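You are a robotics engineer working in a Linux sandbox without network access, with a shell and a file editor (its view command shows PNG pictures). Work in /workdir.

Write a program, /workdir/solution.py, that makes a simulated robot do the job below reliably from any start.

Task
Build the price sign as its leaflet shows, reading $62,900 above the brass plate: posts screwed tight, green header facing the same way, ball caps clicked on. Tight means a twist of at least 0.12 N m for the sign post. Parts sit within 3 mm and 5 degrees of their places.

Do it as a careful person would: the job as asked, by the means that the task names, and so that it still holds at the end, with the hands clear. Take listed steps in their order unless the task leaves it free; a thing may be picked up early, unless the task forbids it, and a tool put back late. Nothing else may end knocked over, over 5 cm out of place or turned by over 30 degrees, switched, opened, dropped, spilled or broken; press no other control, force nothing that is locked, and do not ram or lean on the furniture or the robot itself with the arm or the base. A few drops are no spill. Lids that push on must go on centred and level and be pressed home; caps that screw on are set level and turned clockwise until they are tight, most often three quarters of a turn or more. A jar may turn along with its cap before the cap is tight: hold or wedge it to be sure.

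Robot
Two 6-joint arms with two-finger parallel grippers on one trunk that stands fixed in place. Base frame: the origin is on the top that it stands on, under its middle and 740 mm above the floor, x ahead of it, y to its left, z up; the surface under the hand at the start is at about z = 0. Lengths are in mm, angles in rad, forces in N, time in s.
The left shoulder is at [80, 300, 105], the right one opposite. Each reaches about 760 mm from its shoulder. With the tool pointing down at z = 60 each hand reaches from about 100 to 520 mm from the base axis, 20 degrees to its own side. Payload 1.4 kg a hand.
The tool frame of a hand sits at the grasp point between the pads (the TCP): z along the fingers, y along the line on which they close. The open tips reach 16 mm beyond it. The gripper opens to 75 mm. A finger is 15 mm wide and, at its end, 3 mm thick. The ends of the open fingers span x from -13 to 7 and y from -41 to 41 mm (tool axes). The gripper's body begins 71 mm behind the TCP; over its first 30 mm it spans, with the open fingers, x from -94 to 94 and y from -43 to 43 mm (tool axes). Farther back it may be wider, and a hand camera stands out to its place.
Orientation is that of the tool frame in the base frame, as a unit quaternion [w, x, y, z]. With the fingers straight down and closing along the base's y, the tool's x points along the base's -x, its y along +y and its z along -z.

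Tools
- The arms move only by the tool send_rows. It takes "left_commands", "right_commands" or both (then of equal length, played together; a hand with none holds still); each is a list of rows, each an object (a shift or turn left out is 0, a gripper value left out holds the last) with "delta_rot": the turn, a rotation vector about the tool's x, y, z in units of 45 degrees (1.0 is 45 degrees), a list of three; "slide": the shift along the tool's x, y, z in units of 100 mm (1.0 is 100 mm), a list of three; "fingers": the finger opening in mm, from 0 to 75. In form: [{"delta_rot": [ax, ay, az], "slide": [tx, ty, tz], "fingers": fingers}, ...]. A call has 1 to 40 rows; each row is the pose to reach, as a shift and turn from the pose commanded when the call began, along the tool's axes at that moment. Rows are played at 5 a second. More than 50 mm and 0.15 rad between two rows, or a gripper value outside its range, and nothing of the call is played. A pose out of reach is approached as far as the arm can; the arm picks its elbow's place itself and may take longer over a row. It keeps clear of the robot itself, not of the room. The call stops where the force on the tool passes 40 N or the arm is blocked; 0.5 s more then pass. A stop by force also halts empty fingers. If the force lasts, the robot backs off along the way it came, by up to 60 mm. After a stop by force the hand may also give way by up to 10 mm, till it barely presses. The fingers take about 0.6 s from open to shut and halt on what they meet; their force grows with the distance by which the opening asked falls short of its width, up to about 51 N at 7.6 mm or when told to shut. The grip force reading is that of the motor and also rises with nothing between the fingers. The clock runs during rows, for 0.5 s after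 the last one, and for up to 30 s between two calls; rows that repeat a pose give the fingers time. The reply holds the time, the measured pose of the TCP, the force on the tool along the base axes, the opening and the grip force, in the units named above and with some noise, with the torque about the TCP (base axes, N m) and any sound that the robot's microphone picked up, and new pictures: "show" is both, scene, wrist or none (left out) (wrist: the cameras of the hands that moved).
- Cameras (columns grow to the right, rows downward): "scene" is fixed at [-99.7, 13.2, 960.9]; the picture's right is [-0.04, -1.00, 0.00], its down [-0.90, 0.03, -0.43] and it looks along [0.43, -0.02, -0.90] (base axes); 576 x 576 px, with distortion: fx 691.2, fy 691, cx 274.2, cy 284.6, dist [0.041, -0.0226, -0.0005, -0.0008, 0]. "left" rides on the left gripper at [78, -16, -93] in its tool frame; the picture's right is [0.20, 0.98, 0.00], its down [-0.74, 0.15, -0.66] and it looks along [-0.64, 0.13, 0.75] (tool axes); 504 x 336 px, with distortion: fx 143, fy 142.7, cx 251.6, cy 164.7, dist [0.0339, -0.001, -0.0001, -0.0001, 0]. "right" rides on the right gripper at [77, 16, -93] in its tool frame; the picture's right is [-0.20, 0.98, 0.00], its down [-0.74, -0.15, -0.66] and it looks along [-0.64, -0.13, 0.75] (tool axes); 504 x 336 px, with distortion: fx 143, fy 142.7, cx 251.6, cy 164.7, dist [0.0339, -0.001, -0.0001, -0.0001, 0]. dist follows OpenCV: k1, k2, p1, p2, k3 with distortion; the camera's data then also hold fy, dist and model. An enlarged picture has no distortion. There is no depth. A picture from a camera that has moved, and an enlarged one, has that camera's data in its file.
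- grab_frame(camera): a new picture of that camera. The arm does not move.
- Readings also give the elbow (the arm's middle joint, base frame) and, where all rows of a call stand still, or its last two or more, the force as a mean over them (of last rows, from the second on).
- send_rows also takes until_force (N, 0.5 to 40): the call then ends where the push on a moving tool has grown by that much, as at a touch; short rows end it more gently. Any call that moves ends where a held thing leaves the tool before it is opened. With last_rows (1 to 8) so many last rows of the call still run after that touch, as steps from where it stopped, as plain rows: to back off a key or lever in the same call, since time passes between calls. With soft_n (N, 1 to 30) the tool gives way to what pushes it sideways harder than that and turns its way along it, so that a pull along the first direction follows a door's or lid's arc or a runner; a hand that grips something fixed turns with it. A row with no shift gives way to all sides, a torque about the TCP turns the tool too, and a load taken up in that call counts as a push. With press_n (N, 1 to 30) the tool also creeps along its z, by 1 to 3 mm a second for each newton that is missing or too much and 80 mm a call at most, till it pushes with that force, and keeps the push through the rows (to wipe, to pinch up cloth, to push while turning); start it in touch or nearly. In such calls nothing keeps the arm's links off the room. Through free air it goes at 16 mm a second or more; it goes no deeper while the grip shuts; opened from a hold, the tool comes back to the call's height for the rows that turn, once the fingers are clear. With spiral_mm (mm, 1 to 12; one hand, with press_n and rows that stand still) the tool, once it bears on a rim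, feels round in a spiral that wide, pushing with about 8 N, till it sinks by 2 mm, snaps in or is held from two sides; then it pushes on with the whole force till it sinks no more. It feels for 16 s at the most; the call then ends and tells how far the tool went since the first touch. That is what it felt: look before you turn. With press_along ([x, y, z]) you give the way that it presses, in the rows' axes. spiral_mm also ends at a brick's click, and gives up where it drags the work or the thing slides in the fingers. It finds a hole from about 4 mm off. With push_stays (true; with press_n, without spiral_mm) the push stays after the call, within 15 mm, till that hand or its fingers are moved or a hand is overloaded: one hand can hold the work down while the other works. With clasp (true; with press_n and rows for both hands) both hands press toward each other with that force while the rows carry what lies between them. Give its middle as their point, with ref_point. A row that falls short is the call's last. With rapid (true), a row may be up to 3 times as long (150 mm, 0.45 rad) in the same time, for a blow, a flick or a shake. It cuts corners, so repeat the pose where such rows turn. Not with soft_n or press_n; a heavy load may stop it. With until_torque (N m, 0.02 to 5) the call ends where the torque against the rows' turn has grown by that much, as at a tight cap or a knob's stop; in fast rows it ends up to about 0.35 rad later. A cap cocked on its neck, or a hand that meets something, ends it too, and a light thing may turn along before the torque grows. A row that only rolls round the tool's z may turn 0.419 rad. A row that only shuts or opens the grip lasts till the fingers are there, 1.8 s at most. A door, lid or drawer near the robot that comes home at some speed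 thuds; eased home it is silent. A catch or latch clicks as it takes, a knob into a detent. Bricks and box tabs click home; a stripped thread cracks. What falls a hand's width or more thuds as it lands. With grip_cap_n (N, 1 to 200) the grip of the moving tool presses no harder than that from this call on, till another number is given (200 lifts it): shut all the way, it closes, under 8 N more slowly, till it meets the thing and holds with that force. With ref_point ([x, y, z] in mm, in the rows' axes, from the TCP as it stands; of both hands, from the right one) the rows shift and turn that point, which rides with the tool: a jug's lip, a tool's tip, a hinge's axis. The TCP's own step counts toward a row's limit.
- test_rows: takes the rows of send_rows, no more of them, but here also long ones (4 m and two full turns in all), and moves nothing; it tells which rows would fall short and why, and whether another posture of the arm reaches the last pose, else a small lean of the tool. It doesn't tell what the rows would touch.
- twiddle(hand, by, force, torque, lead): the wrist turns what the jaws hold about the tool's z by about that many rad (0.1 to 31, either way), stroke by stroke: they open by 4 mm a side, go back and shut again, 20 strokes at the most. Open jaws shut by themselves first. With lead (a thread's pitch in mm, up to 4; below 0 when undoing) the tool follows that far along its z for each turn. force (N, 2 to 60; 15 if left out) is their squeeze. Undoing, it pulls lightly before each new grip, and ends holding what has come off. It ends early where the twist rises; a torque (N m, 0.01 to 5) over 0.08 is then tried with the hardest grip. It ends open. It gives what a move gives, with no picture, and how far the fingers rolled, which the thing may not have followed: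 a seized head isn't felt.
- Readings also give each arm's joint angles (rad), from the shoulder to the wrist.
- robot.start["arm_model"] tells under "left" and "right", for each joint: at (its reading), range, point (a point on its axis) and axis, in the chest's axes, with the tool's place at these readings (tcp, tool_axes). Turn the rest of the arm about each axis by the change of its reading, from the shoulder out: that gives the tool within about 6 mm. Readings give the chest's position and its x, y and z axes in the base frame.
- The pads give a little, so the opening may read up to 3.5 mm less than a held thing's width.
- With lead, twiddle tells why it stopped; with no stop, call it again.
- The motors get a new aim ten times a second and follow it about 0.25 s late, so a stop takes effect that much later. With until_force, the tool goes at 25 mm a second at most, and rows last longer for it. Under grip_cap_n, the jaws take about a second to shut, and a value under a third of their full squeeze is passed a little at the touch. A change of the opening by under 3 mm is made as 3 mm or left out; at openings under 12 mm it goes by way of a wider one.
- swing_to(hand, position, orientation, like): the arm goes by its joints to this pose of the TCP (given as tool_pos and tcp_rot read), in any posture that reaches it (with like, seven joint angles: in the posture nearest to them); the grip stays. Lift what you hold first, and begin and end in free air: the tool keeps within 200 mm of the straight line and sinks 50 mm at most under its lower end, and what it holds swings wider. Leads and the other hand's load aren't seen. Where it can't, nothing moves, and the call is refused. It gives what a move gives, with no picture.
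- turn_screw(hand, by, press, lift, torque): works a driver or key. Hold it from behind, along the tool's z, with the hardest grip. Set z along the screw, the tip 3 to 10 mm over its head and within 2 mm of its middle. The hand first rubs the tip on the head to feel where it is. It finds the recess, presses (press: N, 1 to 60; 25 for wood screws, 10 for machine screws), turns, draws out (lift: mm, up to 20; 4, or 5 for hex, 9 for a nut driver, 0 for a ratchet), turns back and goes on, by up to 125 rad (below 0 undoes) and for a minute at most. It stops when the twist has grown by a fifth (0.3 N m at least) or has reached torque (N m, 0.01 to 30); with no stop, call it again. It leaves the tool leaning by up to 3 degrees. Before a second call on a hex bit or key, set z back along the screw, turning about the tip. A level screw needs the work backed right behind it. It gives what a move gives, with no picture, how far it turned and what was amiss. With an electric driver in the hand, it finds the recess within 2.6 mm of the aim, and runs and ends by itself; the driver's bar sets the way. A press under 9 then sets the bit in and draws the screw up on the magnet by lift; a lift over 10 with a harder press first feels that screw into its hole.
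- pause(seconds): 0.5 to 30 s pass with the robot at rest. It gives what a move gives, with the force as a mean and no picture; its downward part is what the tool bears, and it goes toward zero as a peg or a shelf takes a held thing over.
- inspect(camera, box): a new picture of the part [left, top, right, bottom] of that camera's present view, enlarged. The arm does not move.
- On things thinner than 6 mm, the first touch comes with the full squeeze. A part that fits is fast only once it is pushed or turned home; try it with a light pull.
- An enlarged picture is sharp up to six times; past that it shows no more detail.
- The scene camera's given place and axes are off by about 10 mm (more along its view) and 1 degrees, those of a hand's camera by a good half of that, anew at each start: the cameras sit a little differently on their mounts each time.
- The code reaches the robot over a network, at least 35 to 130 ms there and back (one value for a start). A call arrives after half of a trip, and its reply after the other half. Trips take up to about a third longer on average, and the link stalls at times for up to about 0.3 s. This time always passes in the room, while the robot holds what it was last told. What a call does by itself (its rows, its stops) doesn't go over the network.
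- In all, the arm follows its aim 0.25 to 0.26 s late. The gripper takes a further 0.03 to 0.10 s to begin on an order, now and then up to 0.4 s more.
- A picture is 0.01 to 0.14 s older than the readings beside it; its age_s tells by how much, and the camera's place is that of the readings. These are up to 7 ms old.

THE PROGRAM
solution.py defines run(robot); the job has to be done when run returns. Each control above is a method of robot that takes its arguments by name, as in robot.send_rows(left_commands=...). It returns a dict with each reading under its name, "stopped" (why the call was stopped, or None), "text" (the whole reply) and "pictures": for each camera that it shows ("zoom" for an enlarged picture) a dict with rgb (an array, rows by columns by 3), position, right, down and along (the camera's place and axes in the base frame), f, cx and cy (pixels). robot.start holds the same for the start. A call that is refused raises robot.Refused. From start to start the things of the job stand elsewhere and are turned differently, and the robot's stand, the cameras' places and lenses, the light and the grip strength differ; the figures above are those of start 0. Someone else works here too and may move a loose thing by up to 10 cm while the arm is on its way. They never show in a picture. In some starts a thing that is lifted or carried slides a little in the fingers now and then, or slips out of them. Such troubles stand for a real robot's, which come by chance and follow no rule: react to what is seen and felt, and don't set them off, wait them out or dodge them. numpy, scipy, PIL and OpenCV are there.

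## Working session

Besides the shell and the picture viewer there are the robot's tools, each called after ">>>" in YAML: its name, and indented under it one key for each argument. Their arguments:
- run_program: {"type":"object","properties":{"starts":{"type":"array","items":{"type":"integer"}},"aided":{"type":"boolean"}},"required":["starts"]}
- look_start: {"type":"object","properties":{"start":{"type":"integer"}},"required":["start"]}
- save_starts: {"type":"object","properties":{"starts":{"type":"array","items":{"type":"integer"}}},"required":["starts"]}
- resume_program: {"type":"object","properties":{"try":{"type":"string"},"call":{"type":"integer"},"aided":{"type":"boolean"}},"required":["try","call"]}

Start 0 reads:
clock: 0.0
left_tool_pos: [399.6, 297.1, 118.7]
left_tcp_rot: [0.003, -0.003, 1.0, -0.003]
left_wrist_force: [-0.7, 0.2, -0.4]
left_moment: [0.0, 0.0, 0.02]
left_finger_gap: 75.0
left_grip_force: 0.0
left_joint angles: [0.005, 0.429, 0.0, 1.325, 1.381, 1.566, 0.009]
left_elbow: [190.0, 299.1, 345.0]
right_tool_pos: [398.7, -297.8, 131.0]
right_tcp_rot: [0.002, 0.003, 1.0, 0.002]
right_wrist_force: [-0.4, -0.2, 0.6]
right_moment: [-0.01, -0.02, -0.02]
right_finger_gap: 75.0
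right_grip_force: 0.2
right_joint angles: [0.003, 0.435, 0.0, 1.269, 1.435, 1.567, 0.01]
right_elbow: [191.1, -299.9, 345.0]
chest position: [-0.0, -0.1, 105.1]
chest axes: [[1.0, 0.0, 0.0], [0.0, 1.0, 0.0], [0.0, 0.0, 1.0]]
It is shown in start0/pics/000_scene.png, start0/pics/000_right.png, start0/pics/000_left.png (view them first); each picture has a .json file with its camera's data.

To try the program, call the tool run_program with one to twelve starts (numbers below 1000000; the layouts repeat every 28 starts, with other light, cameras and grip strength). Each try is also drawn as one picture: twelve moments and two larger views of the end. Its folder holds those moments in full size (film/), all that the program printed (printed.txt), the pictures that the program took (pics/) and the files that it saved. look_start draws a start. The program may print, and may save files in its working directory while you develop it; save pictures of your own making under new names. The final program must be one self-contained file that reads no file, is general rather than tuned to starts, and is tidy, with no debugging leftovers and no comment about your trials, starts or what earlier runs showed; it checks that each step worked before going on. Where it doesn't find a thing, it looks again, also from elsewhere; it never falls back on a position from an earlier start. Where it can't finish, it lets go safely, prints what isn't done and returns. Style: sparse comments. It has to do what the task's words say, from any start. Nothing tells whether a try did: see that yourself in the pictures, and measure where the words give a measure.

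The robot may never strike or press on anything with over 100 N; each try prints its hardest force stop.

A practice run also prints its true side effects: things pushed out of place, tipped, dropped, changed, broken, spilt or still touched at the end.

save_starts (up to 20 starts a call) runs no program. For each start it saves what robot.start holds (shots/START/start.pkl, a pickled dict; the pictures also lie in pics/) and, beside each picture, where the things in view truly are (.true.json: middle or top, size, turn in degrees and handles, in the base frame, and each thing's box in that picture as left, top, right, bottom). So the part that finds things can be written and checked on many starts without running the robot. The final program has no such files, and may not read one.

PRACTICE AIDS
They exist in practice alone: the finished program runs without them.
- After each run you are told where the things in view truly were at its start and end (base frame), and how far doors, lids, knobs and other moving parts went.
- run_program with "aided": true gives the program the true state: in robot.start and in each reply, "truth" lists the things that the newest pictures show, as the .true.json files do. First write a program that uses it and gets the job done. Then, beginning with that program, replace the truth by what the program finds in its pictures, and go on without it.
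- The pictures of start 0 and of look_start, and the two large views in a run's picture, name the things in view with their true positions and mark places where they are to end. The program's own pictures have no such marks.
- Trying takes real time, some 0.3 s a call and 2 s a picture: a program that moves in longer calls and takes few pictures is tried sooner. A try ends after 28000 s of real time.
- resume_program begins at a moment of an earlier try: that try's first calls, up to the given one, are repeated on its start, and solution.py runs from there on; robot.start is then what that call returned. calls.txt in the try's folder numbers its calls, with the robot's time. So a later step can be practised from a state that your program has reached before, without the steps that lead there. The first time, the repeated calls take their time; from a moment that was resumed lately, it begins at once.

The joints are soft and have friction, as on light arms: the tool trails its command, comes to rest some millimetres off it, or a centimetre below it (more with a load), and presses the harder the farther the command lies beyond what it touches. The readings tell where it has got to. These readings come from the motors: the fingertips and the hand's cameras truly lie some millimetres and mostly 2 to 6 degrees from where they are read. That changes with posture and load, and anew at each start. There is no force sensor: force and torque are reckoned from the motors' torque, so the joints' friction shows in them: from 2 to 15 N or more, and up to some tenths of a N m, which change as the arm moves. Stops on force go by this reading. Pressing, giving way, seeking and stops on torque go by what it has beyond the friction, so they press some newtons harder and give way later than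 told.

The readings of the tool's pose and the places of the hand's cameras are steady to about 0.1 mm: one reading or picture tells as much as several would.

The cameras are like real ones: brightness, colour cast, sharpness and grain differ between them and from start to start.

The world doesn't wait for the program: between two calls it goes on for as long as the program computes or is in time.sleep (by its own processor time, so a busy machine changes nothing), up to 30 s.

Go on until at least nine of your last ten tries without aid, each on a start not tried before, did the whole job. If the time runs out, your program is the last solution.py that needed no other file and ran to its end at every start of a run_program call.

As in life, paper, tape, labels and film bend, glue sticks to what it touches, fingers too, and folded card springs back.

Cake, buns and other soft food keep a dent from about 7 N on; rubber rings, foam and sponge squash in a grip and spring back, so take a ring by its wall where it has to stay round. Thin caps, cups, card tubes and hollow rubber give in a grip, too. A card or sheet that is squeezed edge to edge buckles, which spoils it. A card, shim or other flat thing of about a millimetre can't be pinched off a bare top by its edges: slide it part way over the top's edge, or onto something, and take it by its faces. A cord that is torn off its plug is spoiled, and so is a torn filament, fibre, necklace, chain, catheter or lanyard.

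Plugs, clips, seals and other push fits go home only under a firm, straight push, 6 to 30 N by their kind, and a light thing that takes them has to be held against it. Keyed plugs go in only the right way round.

```bash
cd /workdir; ls -laR . | head -50; nproc; free -g; python3 -V; cat start0/pics/*.json
```

```text
.:
total 16
drwxr-xr-x  4 agent agent 4096 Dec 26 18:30 .
drwxr-xr-x 22 root  root  4096 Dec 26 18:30 ..
drwxr-xr-x  2 agent agent 4096 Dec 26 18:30 pics
drwxr-xr-x  3 agent agent 4096 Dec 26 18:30 start0

./pics:
total 8
drwxr-xr-x 2 agent agent 4096 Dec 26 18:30 .
drwxr-xr-x 4 agent agent 4096 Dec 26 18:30 ..

./start0:
total 12
drwxr-xr-x 3 agent agent 4096 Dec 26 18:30 .
drwxr-xr-x 4 agent agent 4096 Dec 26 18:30 ..
drwxr-xr-x 2 agent agent 4096 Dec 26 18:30 pics

./start0/pics:
total 964
drwxr-xr-x 2 agent agent   4096 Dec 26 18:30 .
drwxr-xr-x 3 agent agent   4096 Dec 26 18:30 ..
-rw-r--r-- 1 agent agent    275 Jan  1  1970 000_left.json
-rw-r--r-- 1 agent agent 259762 Jan  1  1970 000_left.png
-rw-r--r-- 1 agent agent    275 Jan  1  1970 000_right.json
-rw-r--r-- 1 agent agent 216629 Jan  1  1970 000_right.png
-rw-r--r-- 1 agent agent    274 Jan  1  1970 000_scene.json
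-rw-r--r-- 1 agent agent 484108 Jan  1  1970 000_scene.png
2
               total        used        free      shared  buff/cache   available
Mem:               3           0           3           0           0           3
Swap:              0           0           0
Python 3.13.15
{"position": [320.5, 281.0, 213.0], "right": [-0.2076, 0.9782, -0.0044], "down": [0.7332, 0.1586, 0.6612], "along": [0.6475, 0.1341, -0.7501], "f": 143.0, "cx": 251.6, "cy": 164.7, "fy": 142.7, "dist": [0.0339, -0.001, -0.0001, -0.0001, 0], "model": "radial", "age_s": 0.027}{"position": [320.7, -281.4, 223.3], "right": [0.2094, 0.9778, 0.005], "down": [0.7354, -0.1609, 0.6583], "along": [0.6445, -0.1341, -0.7527], "f": 143.0, "cx": 251.6, "cy": 164.7, "fy": 142.7, "dist": [0.0339, -0.001, -0.0001, -0.0001, 0], "model": "radial", "age_s": 0.039}{"position": [-99.7, 13.2, 960.9], "right": [-0.0374, -0.9993, 0.0], "down": [-0.9002, 0.0337, -0.4342], "along": [0.4339, -0.0162, -0.9008], "f": 691.2, "cx": 274.2, "cy": 284.6, "fy": 691.0, "dist": [0.041, -0.0226, -0.0005, -0.0008, 0], "model": "radial", "age_s": 0.042}
```

View /workdir/start0/pics/000_scene.png

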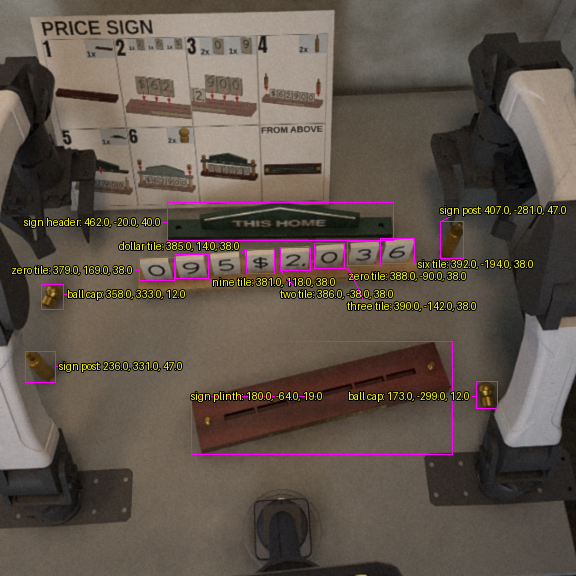

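View /workdir/start0/pics/000_right.png

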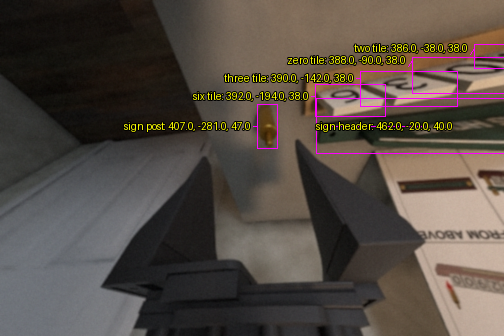

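View /workdir/start0/pics/000_left.png

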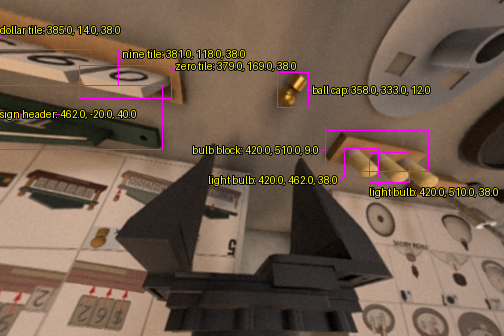

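>>> save_starts:
  starts: [0,1,2,3,4,5,6,7,8,9,10,11,12,13]

```text
shots/0: start.pkl, pics/000_scene.true.json, pics/000_right.true.json, pics/000_left.true.json
shots/1: start.pkl, pics/000_scene.true.json, pics/000_right.true.json, pics/000_left.true.json
shots/2: start.pkl, pics/000_scene.true.json, pics/000_right.true.json, pics/000_left.true.json
shots/3: start.pkl, pics/000_scene.true.json, pics/000_right.true.json, pics/000_left.true.json
shots/4: start.pkl, pics/000_scene.true.json, pics/000_right.true.json, pics/000_left.true.json
shots/5: start.pkl, pics/000_scene.true.json, pics/000_right.true.json, pics/000_left.true.json
shots/6: start.pkl, pics/000_scene.true.json, pics/000_right.true.json, pics/000_left.true.json
shots/7: start.pkl, pics/000_scene.true.json, pics/000_right.true.json, pics/000_left.true.json
shots/8: start.pkl, pics/000_scene.true.json, pics/000_right.true.json, pics/000_left.true.json
shots/9: start.pkl, pics/000_scene.true.json, pics/000_right.true.json, pics/000_left.true.json
shots/10: start.pkl, pics/000_scene.true.json, pics/000_right.true.json, pics/000_left.true.json
shots/11: start.pkl, pics/000_scene.true.json, pics/000_right.true.json, pics/000_left.true.json
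shots/12: start.pkl, pics/000_scene.true.json, pics/000_right.true.json, pics/000_left.true.json
shots/13: start.pkl, pics/000_scene.true.json, pics/000_right.true.json, pics/000_left.true.json
```

```bash
cd /workdir; ls -la shots/0 shots/0/pics; cat shots/0/pics/000_scene.true.json; echo; python3 -c "
import pickle
s=pickle.load(open('shots/0/start.pkl','rb'))
for k,v in s.items():
    if k=='pictures':
        for c,p in v.items(): print(c,{a:(b if a!='rgb' else b.shape) for a,b in p.items()})
    else: print(k,':',v)
"; pip list 2>/dev/null
```

```text
shots/0:
total 1984
drwxr-xr-x  3 agent agent    4096 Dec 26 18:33 .
drwxr-xr-x 16 agent agent    4096 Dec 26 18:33 ..
drwxr-xr-x  2 agent agent    4096 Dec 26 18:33 pics
-rw-r--r--  1 agent agent 2016380 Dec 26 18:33 start.pkl

shots/0/pics:
total 992
drwxr-xr-x 2 agent agent   4096 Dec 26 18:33 .
drwxr-xr-x 3 agent agent   4096 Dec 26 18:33 ..
-rw-r--r-- 1 agent agent    275 Jan  1  1970 000_left.json
-rw-r--r-- 1 agent agent 259212 Jan  1  1970 000_left.png
-rw-r--r-- 1 agent agent   2419 Jan  1  1970 000_left.true.json
-rw-r--r-- 1 agent agent    275 Jan  1  1970 000_right.json
-rw-r--r-- 1 agent agent 219068 Jan  1  1970 000_right.png
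-rw-r--r-- 1 agent agent   2363 Jan  1  1970 000_right.true.json
-rw-r--r-- 1 agent agent    274 Jan  1  1970 000_scene.json
-rw-r--r-- 1 agent agent 496793 Jan  1  1970 000_scene.png
-rw-r--r-- 1 agent agent   2569 Jan  1  1970 000_scene.true.json
{"time_s": 0.0, "things": [{"name": "sign plinth", "centre": [180.0, -64.0, 19.0], "size": [360.0, 72.0, 38.0], "yaw": -79.0, "tilt": 0, "foot_top_z": [0.0, 38.0], "box": [191, 341, 452, 454]}, {"name": "zero tile", "centre": [379.0, 169.0, 38.0], "size": [42.0, 9.0, 66.0], "yaw": -88.0, "tilt": 0, "foot_top_z": [5.0, 71.0], "box": [139, 257, 174, 280]}, {"name": "nine tile", "centre": [381.0, 118.0, 38.0], "size": [42.0, 9.0, 66.0], "yaw": -88.0, "tilt": 0, "foot_top_z": [5.0, 71.0], "box": [175, 254, 208, 278]}, {"name": "dollar tile", "centre": [385.0, 14.0, 38.0], "size": [42.0, 9.0, 66.0], "yaw": -88.0, "tilt": 0, "foot_top_z": [5.0, 71.0], "box": [246, 249, 274, 273]}, {"name": "two tile", "centre": [386.0, -38.0, 38.0], "size": [42.0, 9.0, 66.0], "yaw": -88.0, "tilt": 0, "foot_top_z": [5.0, 71.0], "box": [280, 247, 310, 270]}, {"name": "zero tile", "centre": [388.0, -90.0, 38.0], "size": [42.0, 9.0, 66.0], "yaw": -88.0, "tilt": 0, "foot_top_z": [5.0, 71.0], "box": [314, 243, 344, 268]}, {"name": "six tile", "centre": [392.0, -194.0, 38.0], "size": [42.0, 9.0, 66.0], "yaw": -88.0, "tilt": 0, "foot_top_z": [5.0, 71.0], "box": [380, 238, 414, 263]}, {"name": "sign header", "centre": [462.0, -20.0, 40.0], "size": [360.0, 32.0, 80.0], "yaw": -92.0, "tilt": 0, "foot_top_z": [0.0, 80.0], "box": [167, 202, 393, 240]}, {"name": "sign post", "centre": [236.0, 331.0, 47.0], "size": [22.0, 21.0, 93.0], "yaw": -81.0, "tilt": 0, "foot_top_z": [0.0, 93.0], "box": [25, 351, 55, 382]}, {"name": "sign post", "centre": [407.0, -281.0, 47.0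], "size": [22.0, 21.0, 93.0], "yaw": -67.0, "tilt": 0, "foot_top_z": [0.0, 93.0], "box": [440, 221, 463, 258]}, {"name": "ball cap", "centre": [358.0, 333.0, 12.0], "size": [25.0, 25.0, 36.0], "yaw": 159.0, "tilt": 85, "foot_top_z": [-2.0, 26.0], "box": [41, 284, 63, 309]}, {"name": "ball cap", "centre": [173.0, -299.0, 12.0], "size": [25.0, 25.0, 36.0], "yaw": -178.0, "tilt": 85, "foot_top_z": [-2.0, 26.0], "box": [476, 381, 497, 408]}, {"name": "three tile", "centre": [390.0, -142.0, 38.0], "size": [42.0, 9.0, 66.0], "yaw": -88.0, "tilt": 0, "foot_top_z": [5.0, 71.0], "box": [347, 241, 380, 265]}, {"name": "light bulb", "centre": [420.0, 462.0, 38.0], "size": [21.0, 21.0, 61.0], "yaw": -90.0, "tilt": 0, "foot_top_z": [7.0, 68.0]}, {"name": "light bulb", "centre": [420.0, 510.0, 38.0], "size": [21.0, 21.0, 61.0], "yaw": -90.0, "tilt": 0, "foot_top_z": [7.0, 68.0]}, {"name": "bulb block", "centre": [420.0, 510.0, 9.0], "size": [144.0, 48.0, 18.0], "yaw": -90.0, "tilt": 0, "foot_top_z": [0.0, 18.0]}]}
stopped : None
text : clock: 0.0
left_tool_pos: [399.6, 297.1, 118.7]
left_tcp_rot: [0.003, -0.003, 1.0, -0.003]
left_wrist_force: [-0.7, 0.2, -0.4]
left_moment: [0.0, 0.0, 0.02]
left_finger_gap: 75.0
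left_grip_force: 0.0
left_joint angles: [0.005, 0.429, 0.0, 1.325, 1.381, 1.566, 0.009]
left_elbow: [190.0, 299.1, 345.0]
right_tool_pos: [398.7, -297.8, 131.0]
right_tcp_rot: [0.002, 0.003, 1.0, 0.002]
right_wrist_force: [-0.4, -0.2, 0.6]
right_moment: [-0.01, -0.02, -0.02]
right_finger_gap: 75.0
right_grip_force: 0.2
right_joint angles: [0.003, 0.435, 0.0, 1.269, 1.435, 1.567, 0.01]
right_elbow: [191.1, -299.9, 345.0]
chest position: [-0.0, -0.1, 105.1]
chest axes: [[1.0, 0.0, 0.0], [0.0, 1.0, 0.0], [0.0, 0.0, 1.0]]
clock : 0.0
left_tool_pos : [399.6, 297.1, 118.7]
left_tcp_rot : [0.003, -0.003, 1.0, -0.003]
left_wrist_force : [-0.7, 0.2, -0.4]
left_moment : [0.0, 0.0, 0.02]
left_finger_gap : 75.0
left_grip_force : 0.0
left_joint angles : [0.005, 0.429, 0.0, 1.325, 1.381, 1.566, 0.009]
left_elbow : [190.0, 299.1, 345.0]
right_tool_pos : [398.7, -297.8, 131.0]
right_tcp_rot : [0.002, 0.003, 1.0, 0.002]
right_wrist_force : [-0.4, -0.2, 0.6]
right_moment : [-0.01, -0.02, -0.02]
right_finger_gap : 75.0
right_grip_force : 0.2
right_joint angles : [0.003, 0.435, 0.0, 1.269, 1.435, 1.567, 0.01]
right_elbow : [191.1, -299.9, 345.0]
chest position : [-0.0, -0.1, 105.1]
chest axes : [[1.0, 0.0, 0.0], [0.0, 1.0, 0.0], [0.0, 0.0, 1.0]]
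scene {'position': array([-99.7,  13.2, 960.9]), 'right': array([-0.0374, -0.9993,  0.    ]), 'down': array([-0.9002,  0.0337, -0.4342]), 'along': array([ 0.4339, -0.0162, -0.9008]), 'f': 691.2, 'cx': 274.2, 'cy': 284.6, 'fy': 691.0, 'dist': array([ 0.041 , -0.0226, -0.0005, -0.0008,  0.    ]), 'model': 'radial', 'age_s': 0.042, 'rgb': (576, 576, 3)}
right {'position': array([ 320.7, -281.4,  223.3]), 'right': array([0.2094, 0.9778, 0.005 ]), 'down': array([ 0.7354, -0.1609,  0.6583]), 'along': array([ 0.6445, -0.1341, -0.7527]), 'f': 143.0, 'cx': 251.6, 'cy': 164.7, 'fy': 142.7, 'dist': array([ 0.0339, -0.001 , -0.0001, -0.0001,  0.    ]), 'model': 'radial', 'age_s': 0.039, 'rgb': (336, 504, 3)}
left {'position': array([320.5, 281. , 213. ]), 'right': array([-0.2076,  0.9782, -0.0044]), 'down': array([0.7332, 0.1586, 0.6612]), 'along': array([ 0.6475,  0.1341, -0.7501]), 'f': 143.0, 'cx': 251.6, 'cy': 164.7, 'fy': 142.7, 'dist': array([ 0.0339, -0.001 , -0.0001, -0.0001,  0.    ]), 'model': 'radial', 'age_s': 0.027, 'rgb': (336, 504, 3)}
arm_model : {'left': {'at': [0.00471, 0.4297, 0.0, 1.3247, 1.38038, 1.56626, 0.00942], 'range': [[-2.58309, 3.01942], [-1.53589, 2.05949], [0.0, 0.0], [0.03491, 3.05433], [-1.53589, 1.53589], [0.03491, 3.10669], [-2.05949, 2.05949]], 'point': [[60.0, 300.0, -40.9], [80.0, 299.9, 0.0], [80.0, 299.9, 0.0], [190.0, 299.4, 240.0], [441.8, 298.2, 254.3], [481.8, 298.0, 180.6], [442.6, 298.1, 145.0]], 'axis': [[0.0, 0.0, -1.0], [0.0046, 1.0, 0.0], [0.0, 0.0, 0.0], [0.0046, 1.0, 0.0], [0.0046, 1.0, 0.0], [1.0, -0.0046, 0.0069], [-0.0068, 0.0046, 1.0]], 'slides': [False, False, False, False, False, False, False], 'tcp': [399.5, 297.2, 13.7], 'tool_axes': [[-1.0, -0.0048, -0.0068], [-0.0047, 1.0, -0.0047], [0.0068, -0.0046, -1.0]]}, 'right': {'at':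 [0.00332, 0.43406, 0.0, 1.26973, 1.43449, 1.56783, 0.0103], 'range': [[-2.58309, 3.01942], [-1.53589, 2.05949], [0.0, 0.0], [0.03491, 3.05433], [-1.53589, 1.53589], [0.03491, 3.10669], [-2.05949, 2.05949]], 'point': [[60.0, -300.0, -40.9], [80.0, -299.9, 0.0], [80.0, -299.9, 0.0], [191.0, -299.5, 239.6], [441.8, -298.7, 266.6], [481.6, -298.6, 192.7], [442.2, -298.6, 157.3]], 'axis': [[0.0, 0.0, 1.0], [-0.0033, 1.0, 0.0], [0.0, 0.0, 0.0], [-0.0033, 1.0, 0.0], [-0.0033, 1.0, 0.0], [-1.0, -0.0033, -0.0034], [0.0034, 0.003, -1.0]], 'slides': [False, False, False, False, False, False, False], 'tcp': [398.6, -297.9, 26.1], 'tool_axes': [[-1.0, 0.007, -0.0034], [0.007, 1.0, 0.003], [0.0034, 0.003, -1.0]]}}
```

>>> save_starts:
  starts: [14,15,16,17,18,19,20,21,22,23,24,25,26,27]

```text
shots/14: start.pkl, pics/000_scene.true.json, pics/000_right.true.json, pics/000_left.true.json
shots/15: start.pkl, pics/000_scene.true.json, pics/000_right.true.json, pics/000_left.true.json
shots/16: start.pkl, pics/000_scene.true.json, pics/000_right.true.json, pics/000_left.true.json
shots/17: start.pkl, pics/000_scene.true.json, pics/000_right.true.json, pics/000_left.true.json
shots/18: start.pkl, pics/000_scene.true.json, pics/000_right.true.json, pics/000_left.true.json
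shots/19: start.pkl, pics/000_scene.true.json, pics/000_right.true.json, pics/000_left.true.json
shots/20: start.pkl, pics/000_scene.true.json, pics/000_right.true.json, pics/000_left.true.json
shots/21: start.pkl, pics/000_scene.true.json, pics/000_right.true.json, pics/000_left.true.json
shots/22: start.pkl, pics/000_scene.true.json, pics/000_right.true.json, pics/000_left.true.json
shots/23: start.pkl, pics/000_scene.true.json, pics/000_right.true.json, pics/000_left.true.json
shots/24: start.pkl, pics/000_scene.true.json, pics/000_right.true.json, pics/000_left.true.json
shots/25: start.pkl, pics/000_scene.true.json, pics/000_right.true.json, pics/000_left.true.json
shots/26: start.pkl, pics/000_scene.true.json, pics/000_right.true.json, pics/000_left.true.json
shots/27: start.pkl, pics/000_scene.true.json, pics/000_right.true.json, pics/000_left.true.json
```

```bash
cd /workdir; python3 -c "
import numpy, scipy, cv2, PIL
print(numpy.__version__, scipy.__version__, cv2.__version__, PIL.__version__)
"; python3 -m pip list 2>/dev/null; python3 -c "import matplotlib" ; which gcc g++ ; fc-list | head
mkdir -p v; python3 -c "
from PIL import Image
for g in range(4):
    W=Image.new('RGB',(576*3,576*3))
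    for i in range(9):
        s=g*9+i
        try: W.paste(Image.open(f'shots/{s}/pics/000_scene.png'),((i%3)*576,(i//3)*576))
        except Exception as e: pass
    W.save(f'v/m{g}.png')
"
```

```text
2.3.5 1.16.1 4.12.0 12.3.0Traceback (most recent call last):
  File "<string>", line 1, in <module>
    import matplotlib
ModuleNotFoundError: No module named 'matplotlib'
which: no gcc in (/usr/local/sbin:/usr/local/bin:/usr/sbin:/usr/bin:/sbin:/bin)
which: no g++ in (/usr/local/sbin:/usr/local/bin:/usr/sbin:/usr/bin:/sbin:/bin)
bash: fc-list: command not found
```

View /workdir/v/m0.png

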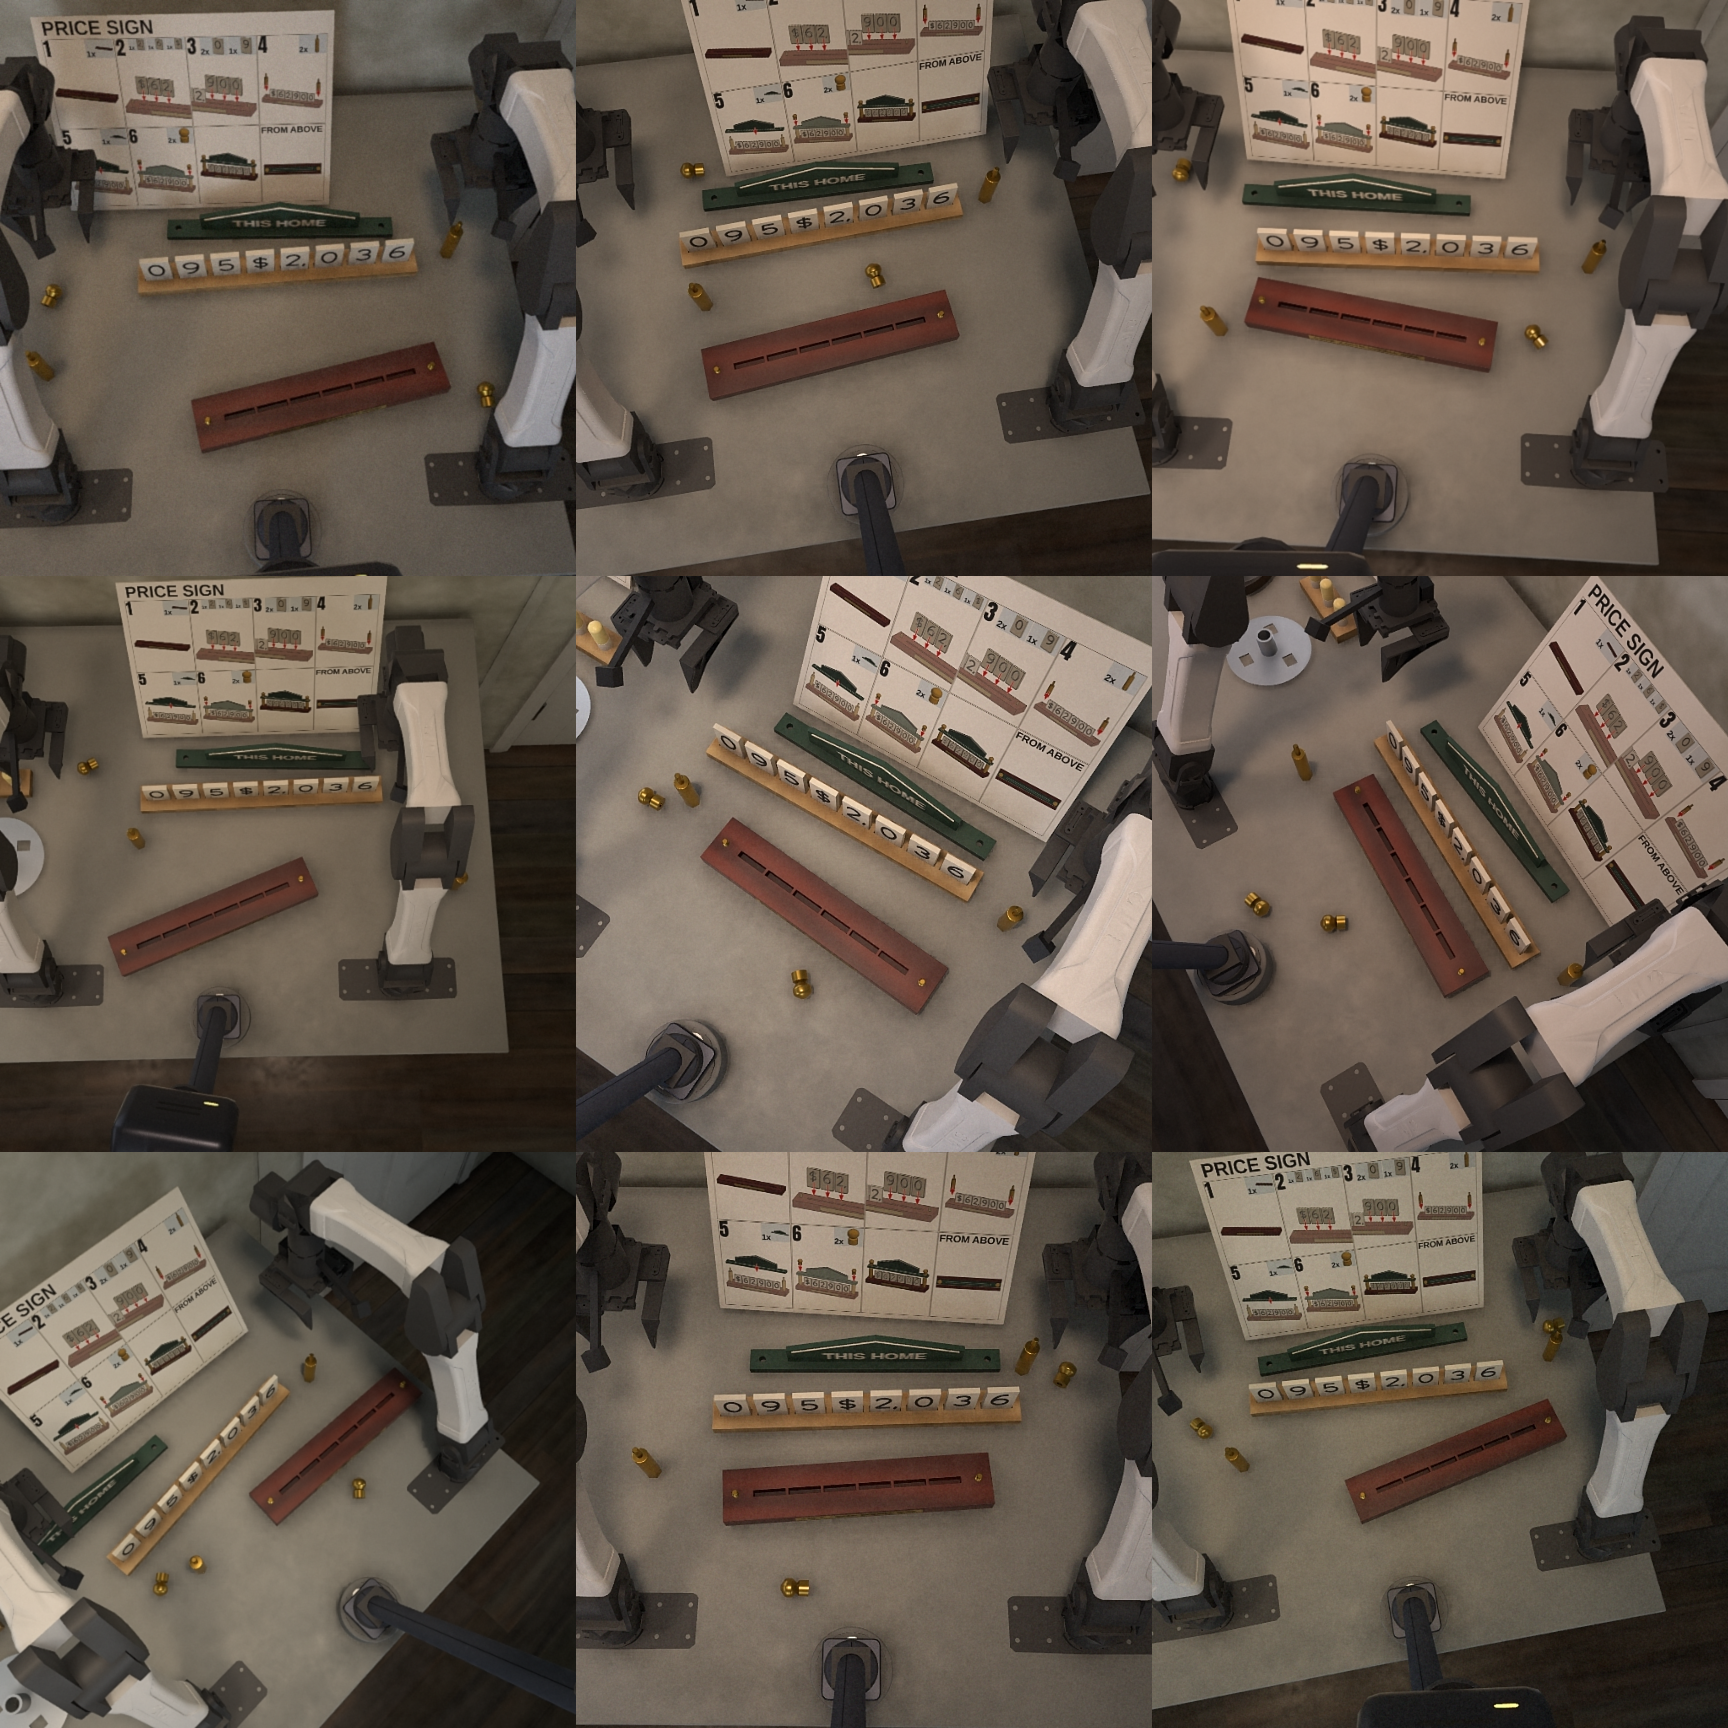

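```bash
cd /workdir; python3 -c "
import json,pickle
for s in range(28):
    t=json.load(open(f'shots/{s}/pics/000_scene.true.json'))['things']
    st=pickle.load(open(f'shots/{s}/start.pkl','rb'))
    print('--',s, [round(x) for x in st['pictures']['scene']['position']], round(st['pictures']['scene']['f']), st['left_tool_pos'], st['right_tool_pos'])
    o=[]
    for x in t:
        if 'tile' in x['name']: continue
        if x['name'] in('sign plinth','sign header','sign post','ball cap'):
            o.append('%s %s y%d t%d'%(x['name'].split()[1],[int(v) for v in x['centre']],x['yaw'],x['tilt'])+(str(x['size']) if x['name']in('sign plinth',) and x['size']!=[360,72,38] else ''))
    print('  ','; '.join(o))
    tl=sorted([x for x in t if 'tile' in x['name']],key=lambda x:-x['centre'][1])
    print('  ',' '.join(x['name'].split()[0] for x in tl), tl[0]['centre'],tl[-1]['centre'],set(x['yaw'] for x in tl))
    print('   other', set(x['name'] for x in t if 'tile' not in x['name'] and x['name'] not in('sign plinth','sign header','sign post','ball cap')))
"
```

```text
-- 0 [-100, 13, 961] 691 [399.6, 297.1, 118.7] [398.7, -297.8, 131.0]
   plinth [180, -64, 19] y-79 t0; header [462, -20, 40] y-92 t0; post [236, 331, 47] y-81 t0; post [407, -281, 47] y-67 t0; cap [358, 333, 12] y159 t85; cap [173, -299, 12] y-178 t85
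   zero nine dollar two zero three six [379.0, 169.0, 38.0] [392.0, -194.0, 38.0] {-88.0}
   other {'light bulb', 'bulb block'}
-- 1 [-36, 24, 952] 659 [398.1, 297.2, 138.6] [398.7, -297.5, 131.0]
   plinth [197, 20, 19] y96 t0; header [452, 5, 40] y-90 t0; post [286, 195, 47] y-65 t0; post [399, -250, 47] y-106 t0; cap [506, 197, 12] y-91 t85; cap [293, -59, 12] y-166 t85
   zero nine five dollar two zero three six [372.0, 190.0, 38.0] [391.0, -173.0, 38.0] {-87.0}
   other {'light bulb'}
-- 2 [-93, -56, 980] 683 [399.2, 297.9, 131.5] [398.4, -298.2, 130.9]
   plinth [239, 18, 19] y-98 t0; header [449, 58, 40] y-90 t0; post [223, 240, 47] y-114 t0; post [353, -306, 47] y-65 t0; cap [482, 341, 12] y-4 t85; cap [235, -221, 12] y-139 t85
   zero nine dollar two zero three six [354.0, 169.0, 38.0] [360.0, -195.0, 38.0] {-89.0}
   other {'light bulb', 'bulb block'}
-- 3 [-50, -88, 1382] 800 [398.4, 297.6, 130.0] [398.8, -297.8, 131.0]
   plinth [172, 11, 19] y-68 t0; header [457, -101, 40] y-92 t0; post [307, 144, 47] y-98 t0; post [221, -407, 47] y-61 t0; cap [449, 239, 12] y-60 t85; cap [375, -409, 12] y-160 t85
   zero nine dollar two zero three six [386.0, 108.0, 38.0] [395.0, -256.0, 38.0] {-89.0}
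   other {'light bulb', 'bulb block'}
-- 4 [119, -177, 932] 705 [399.4, 297.4, 123.3] [397.4, -297.3, 131.3]
   plinth [253, -38, 19] y-93 t0; header [458, -6, 40] y-91 t0; post [292, 211, 47] y-116 t0; post [377, -254, 47] y-74 t0; cap [260, 259, 12] y-86 t85; cap [158, -69, 12] y45 t85
   zero nine five dollar two zero three six [384.0, 202.0, 38.0] [396.0, -162.0, 38.0] {-88.0}
   other {'light bulb'}
-- 5 [134, -268, 894] 622 [399.8, 297.8, 119.6] [398.8, -297.5, 131.1]
   plinth [277, -9, 19] y-92 t0; header [456, 31, 40] y-87 t0; post [228, 234, 47] y-55 t0; post [400, -253, 47] y-69 t0; cap [67, 69, 12] y108 t85; cap [150, -10, 12] y-26 t85
   zero nine five dollar two zero three six [374.0, 194.0, 38.0] [364.0, -170.0, 38.0] {-91.0}
   other {'light bulb'}
-- 6 [60, 153, 1020] 612 [398.0, 297.3, 131.6] [399.2, -297.9, 130.8]
   plinth [233, -172, 19] y-92 t0; header [454, 228, 40] y-88 t0; post [244, 150, 47] y-96 t0; post [365, -233, 47] y-64 t0; cap [268, 215, 12] y-49 t85; cap [151, -140, 12] y135 t85
   zero nine five dollar two zero three six [345.0, 214.0, 38.0] [384.0, -148.0, 38.0] {-84.0}
   other {'light bulb'}
-- 7 [-43, -3, 964] 741 [399.1, 297.5, 131.4] [399.8, -297.5, 130.5]
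   plinth [233, -5, 19] y-86 t0; header [428, -29, 40] y-90 t0; post [260, 276, 47] y-59 t0; post [419, -241, 47] y-101 t0; cap [101, 75, 12] y-91 t85; cap [407, -299, 12] y150 t85
   zero nine dollar two zero three six [342.0, 165.0, 38.0] [355.0, -198.0, 38.0] {-88.0}
   other {'light bulb', 'bulb block'}
-- 8 [-45, 13, 1000] 645 [396.9, 297.4, 132.8] [398.5, -297.4, 131.2]
   plinth [222, -109, 19] y103 t0; header [448, 11, 40] y-89 t0; post [276, 235, 47] y-117 t0; post [382, -303, 47] y-78 t0; cap [346, 292, 12] y38 t85; cap [433, -319, 12] y-78 t85
   zero nine five dollar two zero three six [379.0, 178.0, 38.0] [355.0, -186.0, 38.0] {-94.0}
   other {'light bulb'}
-- 9 [33, 151, 927] 565 [398.3, 297.5, 133.9] [399.3, -297.6, 131.2]
   plinth [231, 18, 19] y83 t0; header [438, -42, 40] y-82 t0; post [274, 268, 47] y-118 t0; post [325, -246, 47] y-79 t0; cap [438, 234, 12] y-72 t85; cap [241, -242, 12] y-59 t85
   zero nine five dollar two zero three six [332.0, 212.0, 38.0] [334.0, -152.0, 38.0] {-90.0}
   other {'light bulb'}
-- 10 [107, 18, 1027] 565 [399.1, 297.1, 123.9] [398.3, -297.2, 131.0]
   plinth [251, 39, 19] y-90 t0; header [459, 40, 40] y89 t0; post [362, 253, 47] y-121 t0; post [301, -310, 47] y-58 t0; cap [127, 63, 12] y92 t85; cap [483, -292, 12] y-117 t85
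   zero nine five dollar two zero three six [394.0, 174.0, 38.0] [350.0, -187.0, 38.0] {-97.0}
   other {'light bulb'}
-- 11 [104, -48, 1003] 619 [399.5, 297.5, 109.4] [399.0, -297.6, 131.0]
   plinth [238, 95, 19] y104 t0; header [471, -81, 40] y-94 t0; post [252, 315, 47] y-119 t0; post [247, -236, 47] y-113 t0; cap [325, 332, 12] y37 t85; cap [293, -211, 12] y-180 t85
   zero nine five dollar two zero three six [373.0, 206.0, 38.0] [375.0, -158.0, 38.0] {-90.0}
   other {'light bulb'}
-- 12 [0, -48, 954] 659 [399.0, 297.7, 123.5] [398.9, -297.5, 130.8]
   plinth [203, -14, 19] y110 t0; header [470, 71, 40] y-89 t0; post [341, 165, 47] y-58 t0; post [445, -243, 47] y-94 t0; cap [119, 217, 12] y-78 t85; cap [258, -319, 12] y160 t85
   zero nine five dollar two zero three six [397.0, 190.0, 38.0] [407.0, -174.0, 38.0] {-88.0}
   other {'light bulb'}
-- 13 [-44, -152, 930] 698 [399.4, 297.4, 120.0] [397.3, -297.7, 131.4]
   plinth [221, 40, 19] y-94 t0; header [390, 151, 40] y93 t0; post [230, 298, 47] y-77 t0; post [335, -234, 47] y-128 t0; cap [97, 66, 12] y-94 t85; cap [48, -140, 12] y63 t85
   zero nine five dollar two zero three six [320.0, 199.0, 38.0] [322.0, -165.0, 38.0] {-90.0}
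   other {'light bulb'}
-- 14 [-55, -69, 959] 659 [399.5, 297.7, 118.6] [398.3, -297.7, 131.1]
   plinth [194, -62, 19] y-99 t0; header [459, 27, 40] y-91 t0; post [217, 174, 47] y-98 t0; post [374, -267, 47] y-112 t0; cap [270, 317, 12] y131 t85; cap [280, -326, 12] y26 t85
   zero nine dollar two zero three six [305.0, 181.0, 38.0] [383.0, -174.0, 38.0] {-78.0}
   other {'light bulb', 'bulb block'}
-- 15 [105, 85, 958] 555 [398.9, 297.6, 131.6] [399.7, -297.6, 130.9]
   plinth [204, -82, 19] y-99 t0; header [425, 59, 40] y91 t0; post [252, 251, 47] y-114 t0; post [313, -274, 47] y-64 t0; cap [64, 81, 12] y142 t85; cap [397, -184, 12] y37 t85
   zero nine five dollar two zero three six [312.0, 214.0, 38.0] [315.0, -150.0, 38.0] {-89.0}
   other {'light bulb'}
-- 16 [96, 165, 1003] 628 [397.8, 297.3, 131.6] [397.8, -297.5, 131.0]
   plinth [155, 19, 19] y-103 t0; header [448, -126, 40] y92 t0; post [302, 215, 47] y-83 t0; post [418, -361, 47] y-64 t0; cap [470, 207, 12] y-155 t85; cap [200, -295, 12] y-14 t85
   zero nine dollar two zero three six [314.0, 72.0, 38.0] [317.0, -292.0, 38.0] {-90.0}
   other {'light bulb', 'bulb block'}
-- 17 [42, -4, 1002] 706 [398.8, 297.4, 128.9] [397.9, -297.4, 131.1]
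   plinth [253, 124, 19] y-99 t0; header [434, 16, 40] y88 t0; post [354, 313, 47] y-61 t0; post [293, -185, 47] y-92 t0; cap [473, 310, 12] y-165 t85; cap [341, -270, 12] y17 t85
   zero nine five dollar two zero three six [368.0, 207.0, 38.0] [358.0, -156.0, 38.0] {-92.0}
   other {'light bulb'}
-- 18 [83, 125, 1054] 608 [399.8, 297.4, 113.8] [397.7, -297.2, 131.1]
   plinth [154, -48, 19] y-78 t0; header [390, -54, 40] y99 t0; post [286, 152, 47] y-80 t0; post [387, -285, 47] y-60 t0; cap [369, 182, 12] y-157 t85; cap [428, -384, 12] y146 t85
   zero nine dollar two zero three six [292.0, 11.0, 38.0] [300.0, -353.0, 38.0] {-89.0}
   other {'light bulb', 'bulb block'}
-- 19 [70, 18, 978] 670 [398.1, 297.6, 135.0] [398.1, -297.4, 131.2]
   plinth [231, 92, 19] y88 t0; header [455, 10, 40] y-90 t0; post [304, 187, 47] y-92 t0; post [248, -200, 47] y-100 t0; cap [350, 280, 12] y-114 t85; cap [278, -338, 12] y-24 t85
   zero nine five dollar two zero three six [360.0, 197.0, 38.0] [393.0, -165.0, 38.0] {-85.0}
   other {'light bulb'}
-- 20 [87, 192, 1017] 605 [398.7, 297.5, 132.1] [397.4, -297.7, 131.2]
   plinth [176, -55, 19] y-73 t0; header [464, -202, 40] y-92 t0; post [485, 48, 47] y-112 t0; post [244, -381, 47] y-112 t0; cap [467, 200, 12] y132 t85; cap [147, -307, 12] y84 t85
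   zero nine dollar two zero three six [374.0, 66.0, 38.0] [324.0, -294.0, 38.0] {-98.0}
   other {'light bulb', 'bulb block'}
-- 21 [67, 149, 988] 595 [399.2, 297.1, 123.0] [398.8, -297.4, 130.9]
   plinth [154, -17, 19] y-100 t0; header [450, -82, 40] y89 t0; post [418, 193, 47] y-90 t0; post [437, -333, 47] y-108 t0; cap [263, -5, 12] y85 t85; cap [220, -377, 12] y157 t85
   zero nine dollar two zero three six [332.0, 73.0, 38.0] [331.0, -291.0, 38.0] {-90.0}
   other {'light bulb', 'bulb block'}
-- 22 [107, -114, 1051] 651 [397.3, 297.3, 130.2] [399.9, -297.2, 130.8]
   plinth [137, 39, 19] y-102 t0; header [451, 22, 40] y78 t0; post [431, 269, 47] y-82 t0; post [454, -192, 47] y-123 t0; cap [227, 280, 12] y138 t85; cap [447, -298, 12] y-144 t85
   zero nine five dollar two zero three six [328.0, 192.0, 38.0] [283.0, -169.0, 38.0] {-97.0}
   other {'light bulb'}
-- 23 [96, -43, 1034] 703 [398.8, 297.5, 132.1] [399.2, -297.8, 131.0]
   plinth [219, 41, 19] y91 t0; header [445, -166, 40] y-83 t0; post [418, 272, 47] y-70 t0; post [231, -192, 47] y-77 t0; cap [416, 54, 12] y143 t85; cap [324, -229, 12] y178 t85
   zero nine five dollar two zero three six [342.0, 220.0, 38.0] [336.0, -143.0, 38.0] {-91.0}
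   other {'light bulb'}
-- 24 [-34, 182, 948] 661 [399.1, 297.4, 118.3] [398.5, -297.8, 131.1]
   plinth [171, -84, 19] y86 t0; header [431, -71, 40] y94 t0; post [457, 140, 47] y-79 t0; post [365, -378, 47] y-64 t0; cap [126, 137, 12] y-44 t85; cap [274, -180, 12] y147 t85
   zero nine dollar two zero three six [344.0, 73.0, 38.0] [337.0, -291.0, 38.0] {-91.0}
   other {'light bulb', 'bulb block'}
-- 25 [-102, 130, 972] 670 [396.1, 297.5, 132.2] [399.2, -297.4, 131.1]
   plinth [156, 44, 19] y78 t0; header [460, -146, 40] y91 t0; post [262, 290, 47] y-130 t0; post [387, -335, 47] y-80 t0; cap [457, 130, 12] y-124 t85; cap [271, -68, 12] y14 t85
   zero nine dollar two zero three six [361.0, 150.0, 38.0] [386.0, -213.0, 38.0] {-86.0}
   other {'light bulb', 'bulb block'}
-- 26 [75, 157, 987] 577 [397.3, 296.9, 132.5] [398.7, -297.5, 130.8]
   plinth [188, -75, 19] y-82 t0; header [434, -192, 40] y-82 t0; post [357, 180, 47] y-90 t0; post [309, -350, 47] y-100 t0; cap [349, 245, 12] y23 t85; cap [220, -409, 12] y172 t85
   zero nine dollar two zero three six [325.0, 98.0, 38.0] [315.0, -266.0, 38.0] {-91.0}
   other {'light bulb', 'bulb block'}
-- 27 [-160, -67, 1265] 801 [399.4, 297.1, 117.7] [398.1, -297.6, 131.0]
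   plinth [259, 13, 19] y-93 t0; header [452, -37, 40] y-101 t0; post [243, 272, 47] y-68 t0; post [335, -265, 47] y-121 t0; cap [463, 267, 12] y-42 t85; cap [220, -265, 12] y-97 t85
   zero nine five dollar two zero three six [356.0, 183.0, 38.0] [358.0, -181.0, 38.0] {-90.0}
   other {'light bulb'}
```

```bash
cd /workdir; python3 -c "
from PIL import Image
for g in range(4):
    W=Image.new('RGB',(576*3,576*3))
    for i in range(9):
        s=g*9+i
        try: W.paste(Image.open(f'shots/{s}/pics/000_scene.png'),((i%3)*576,(i//3)*576))
        except Exception as e: pass
    W.save(f'v/m{g}.png')
"
```

```text
(no output)
```

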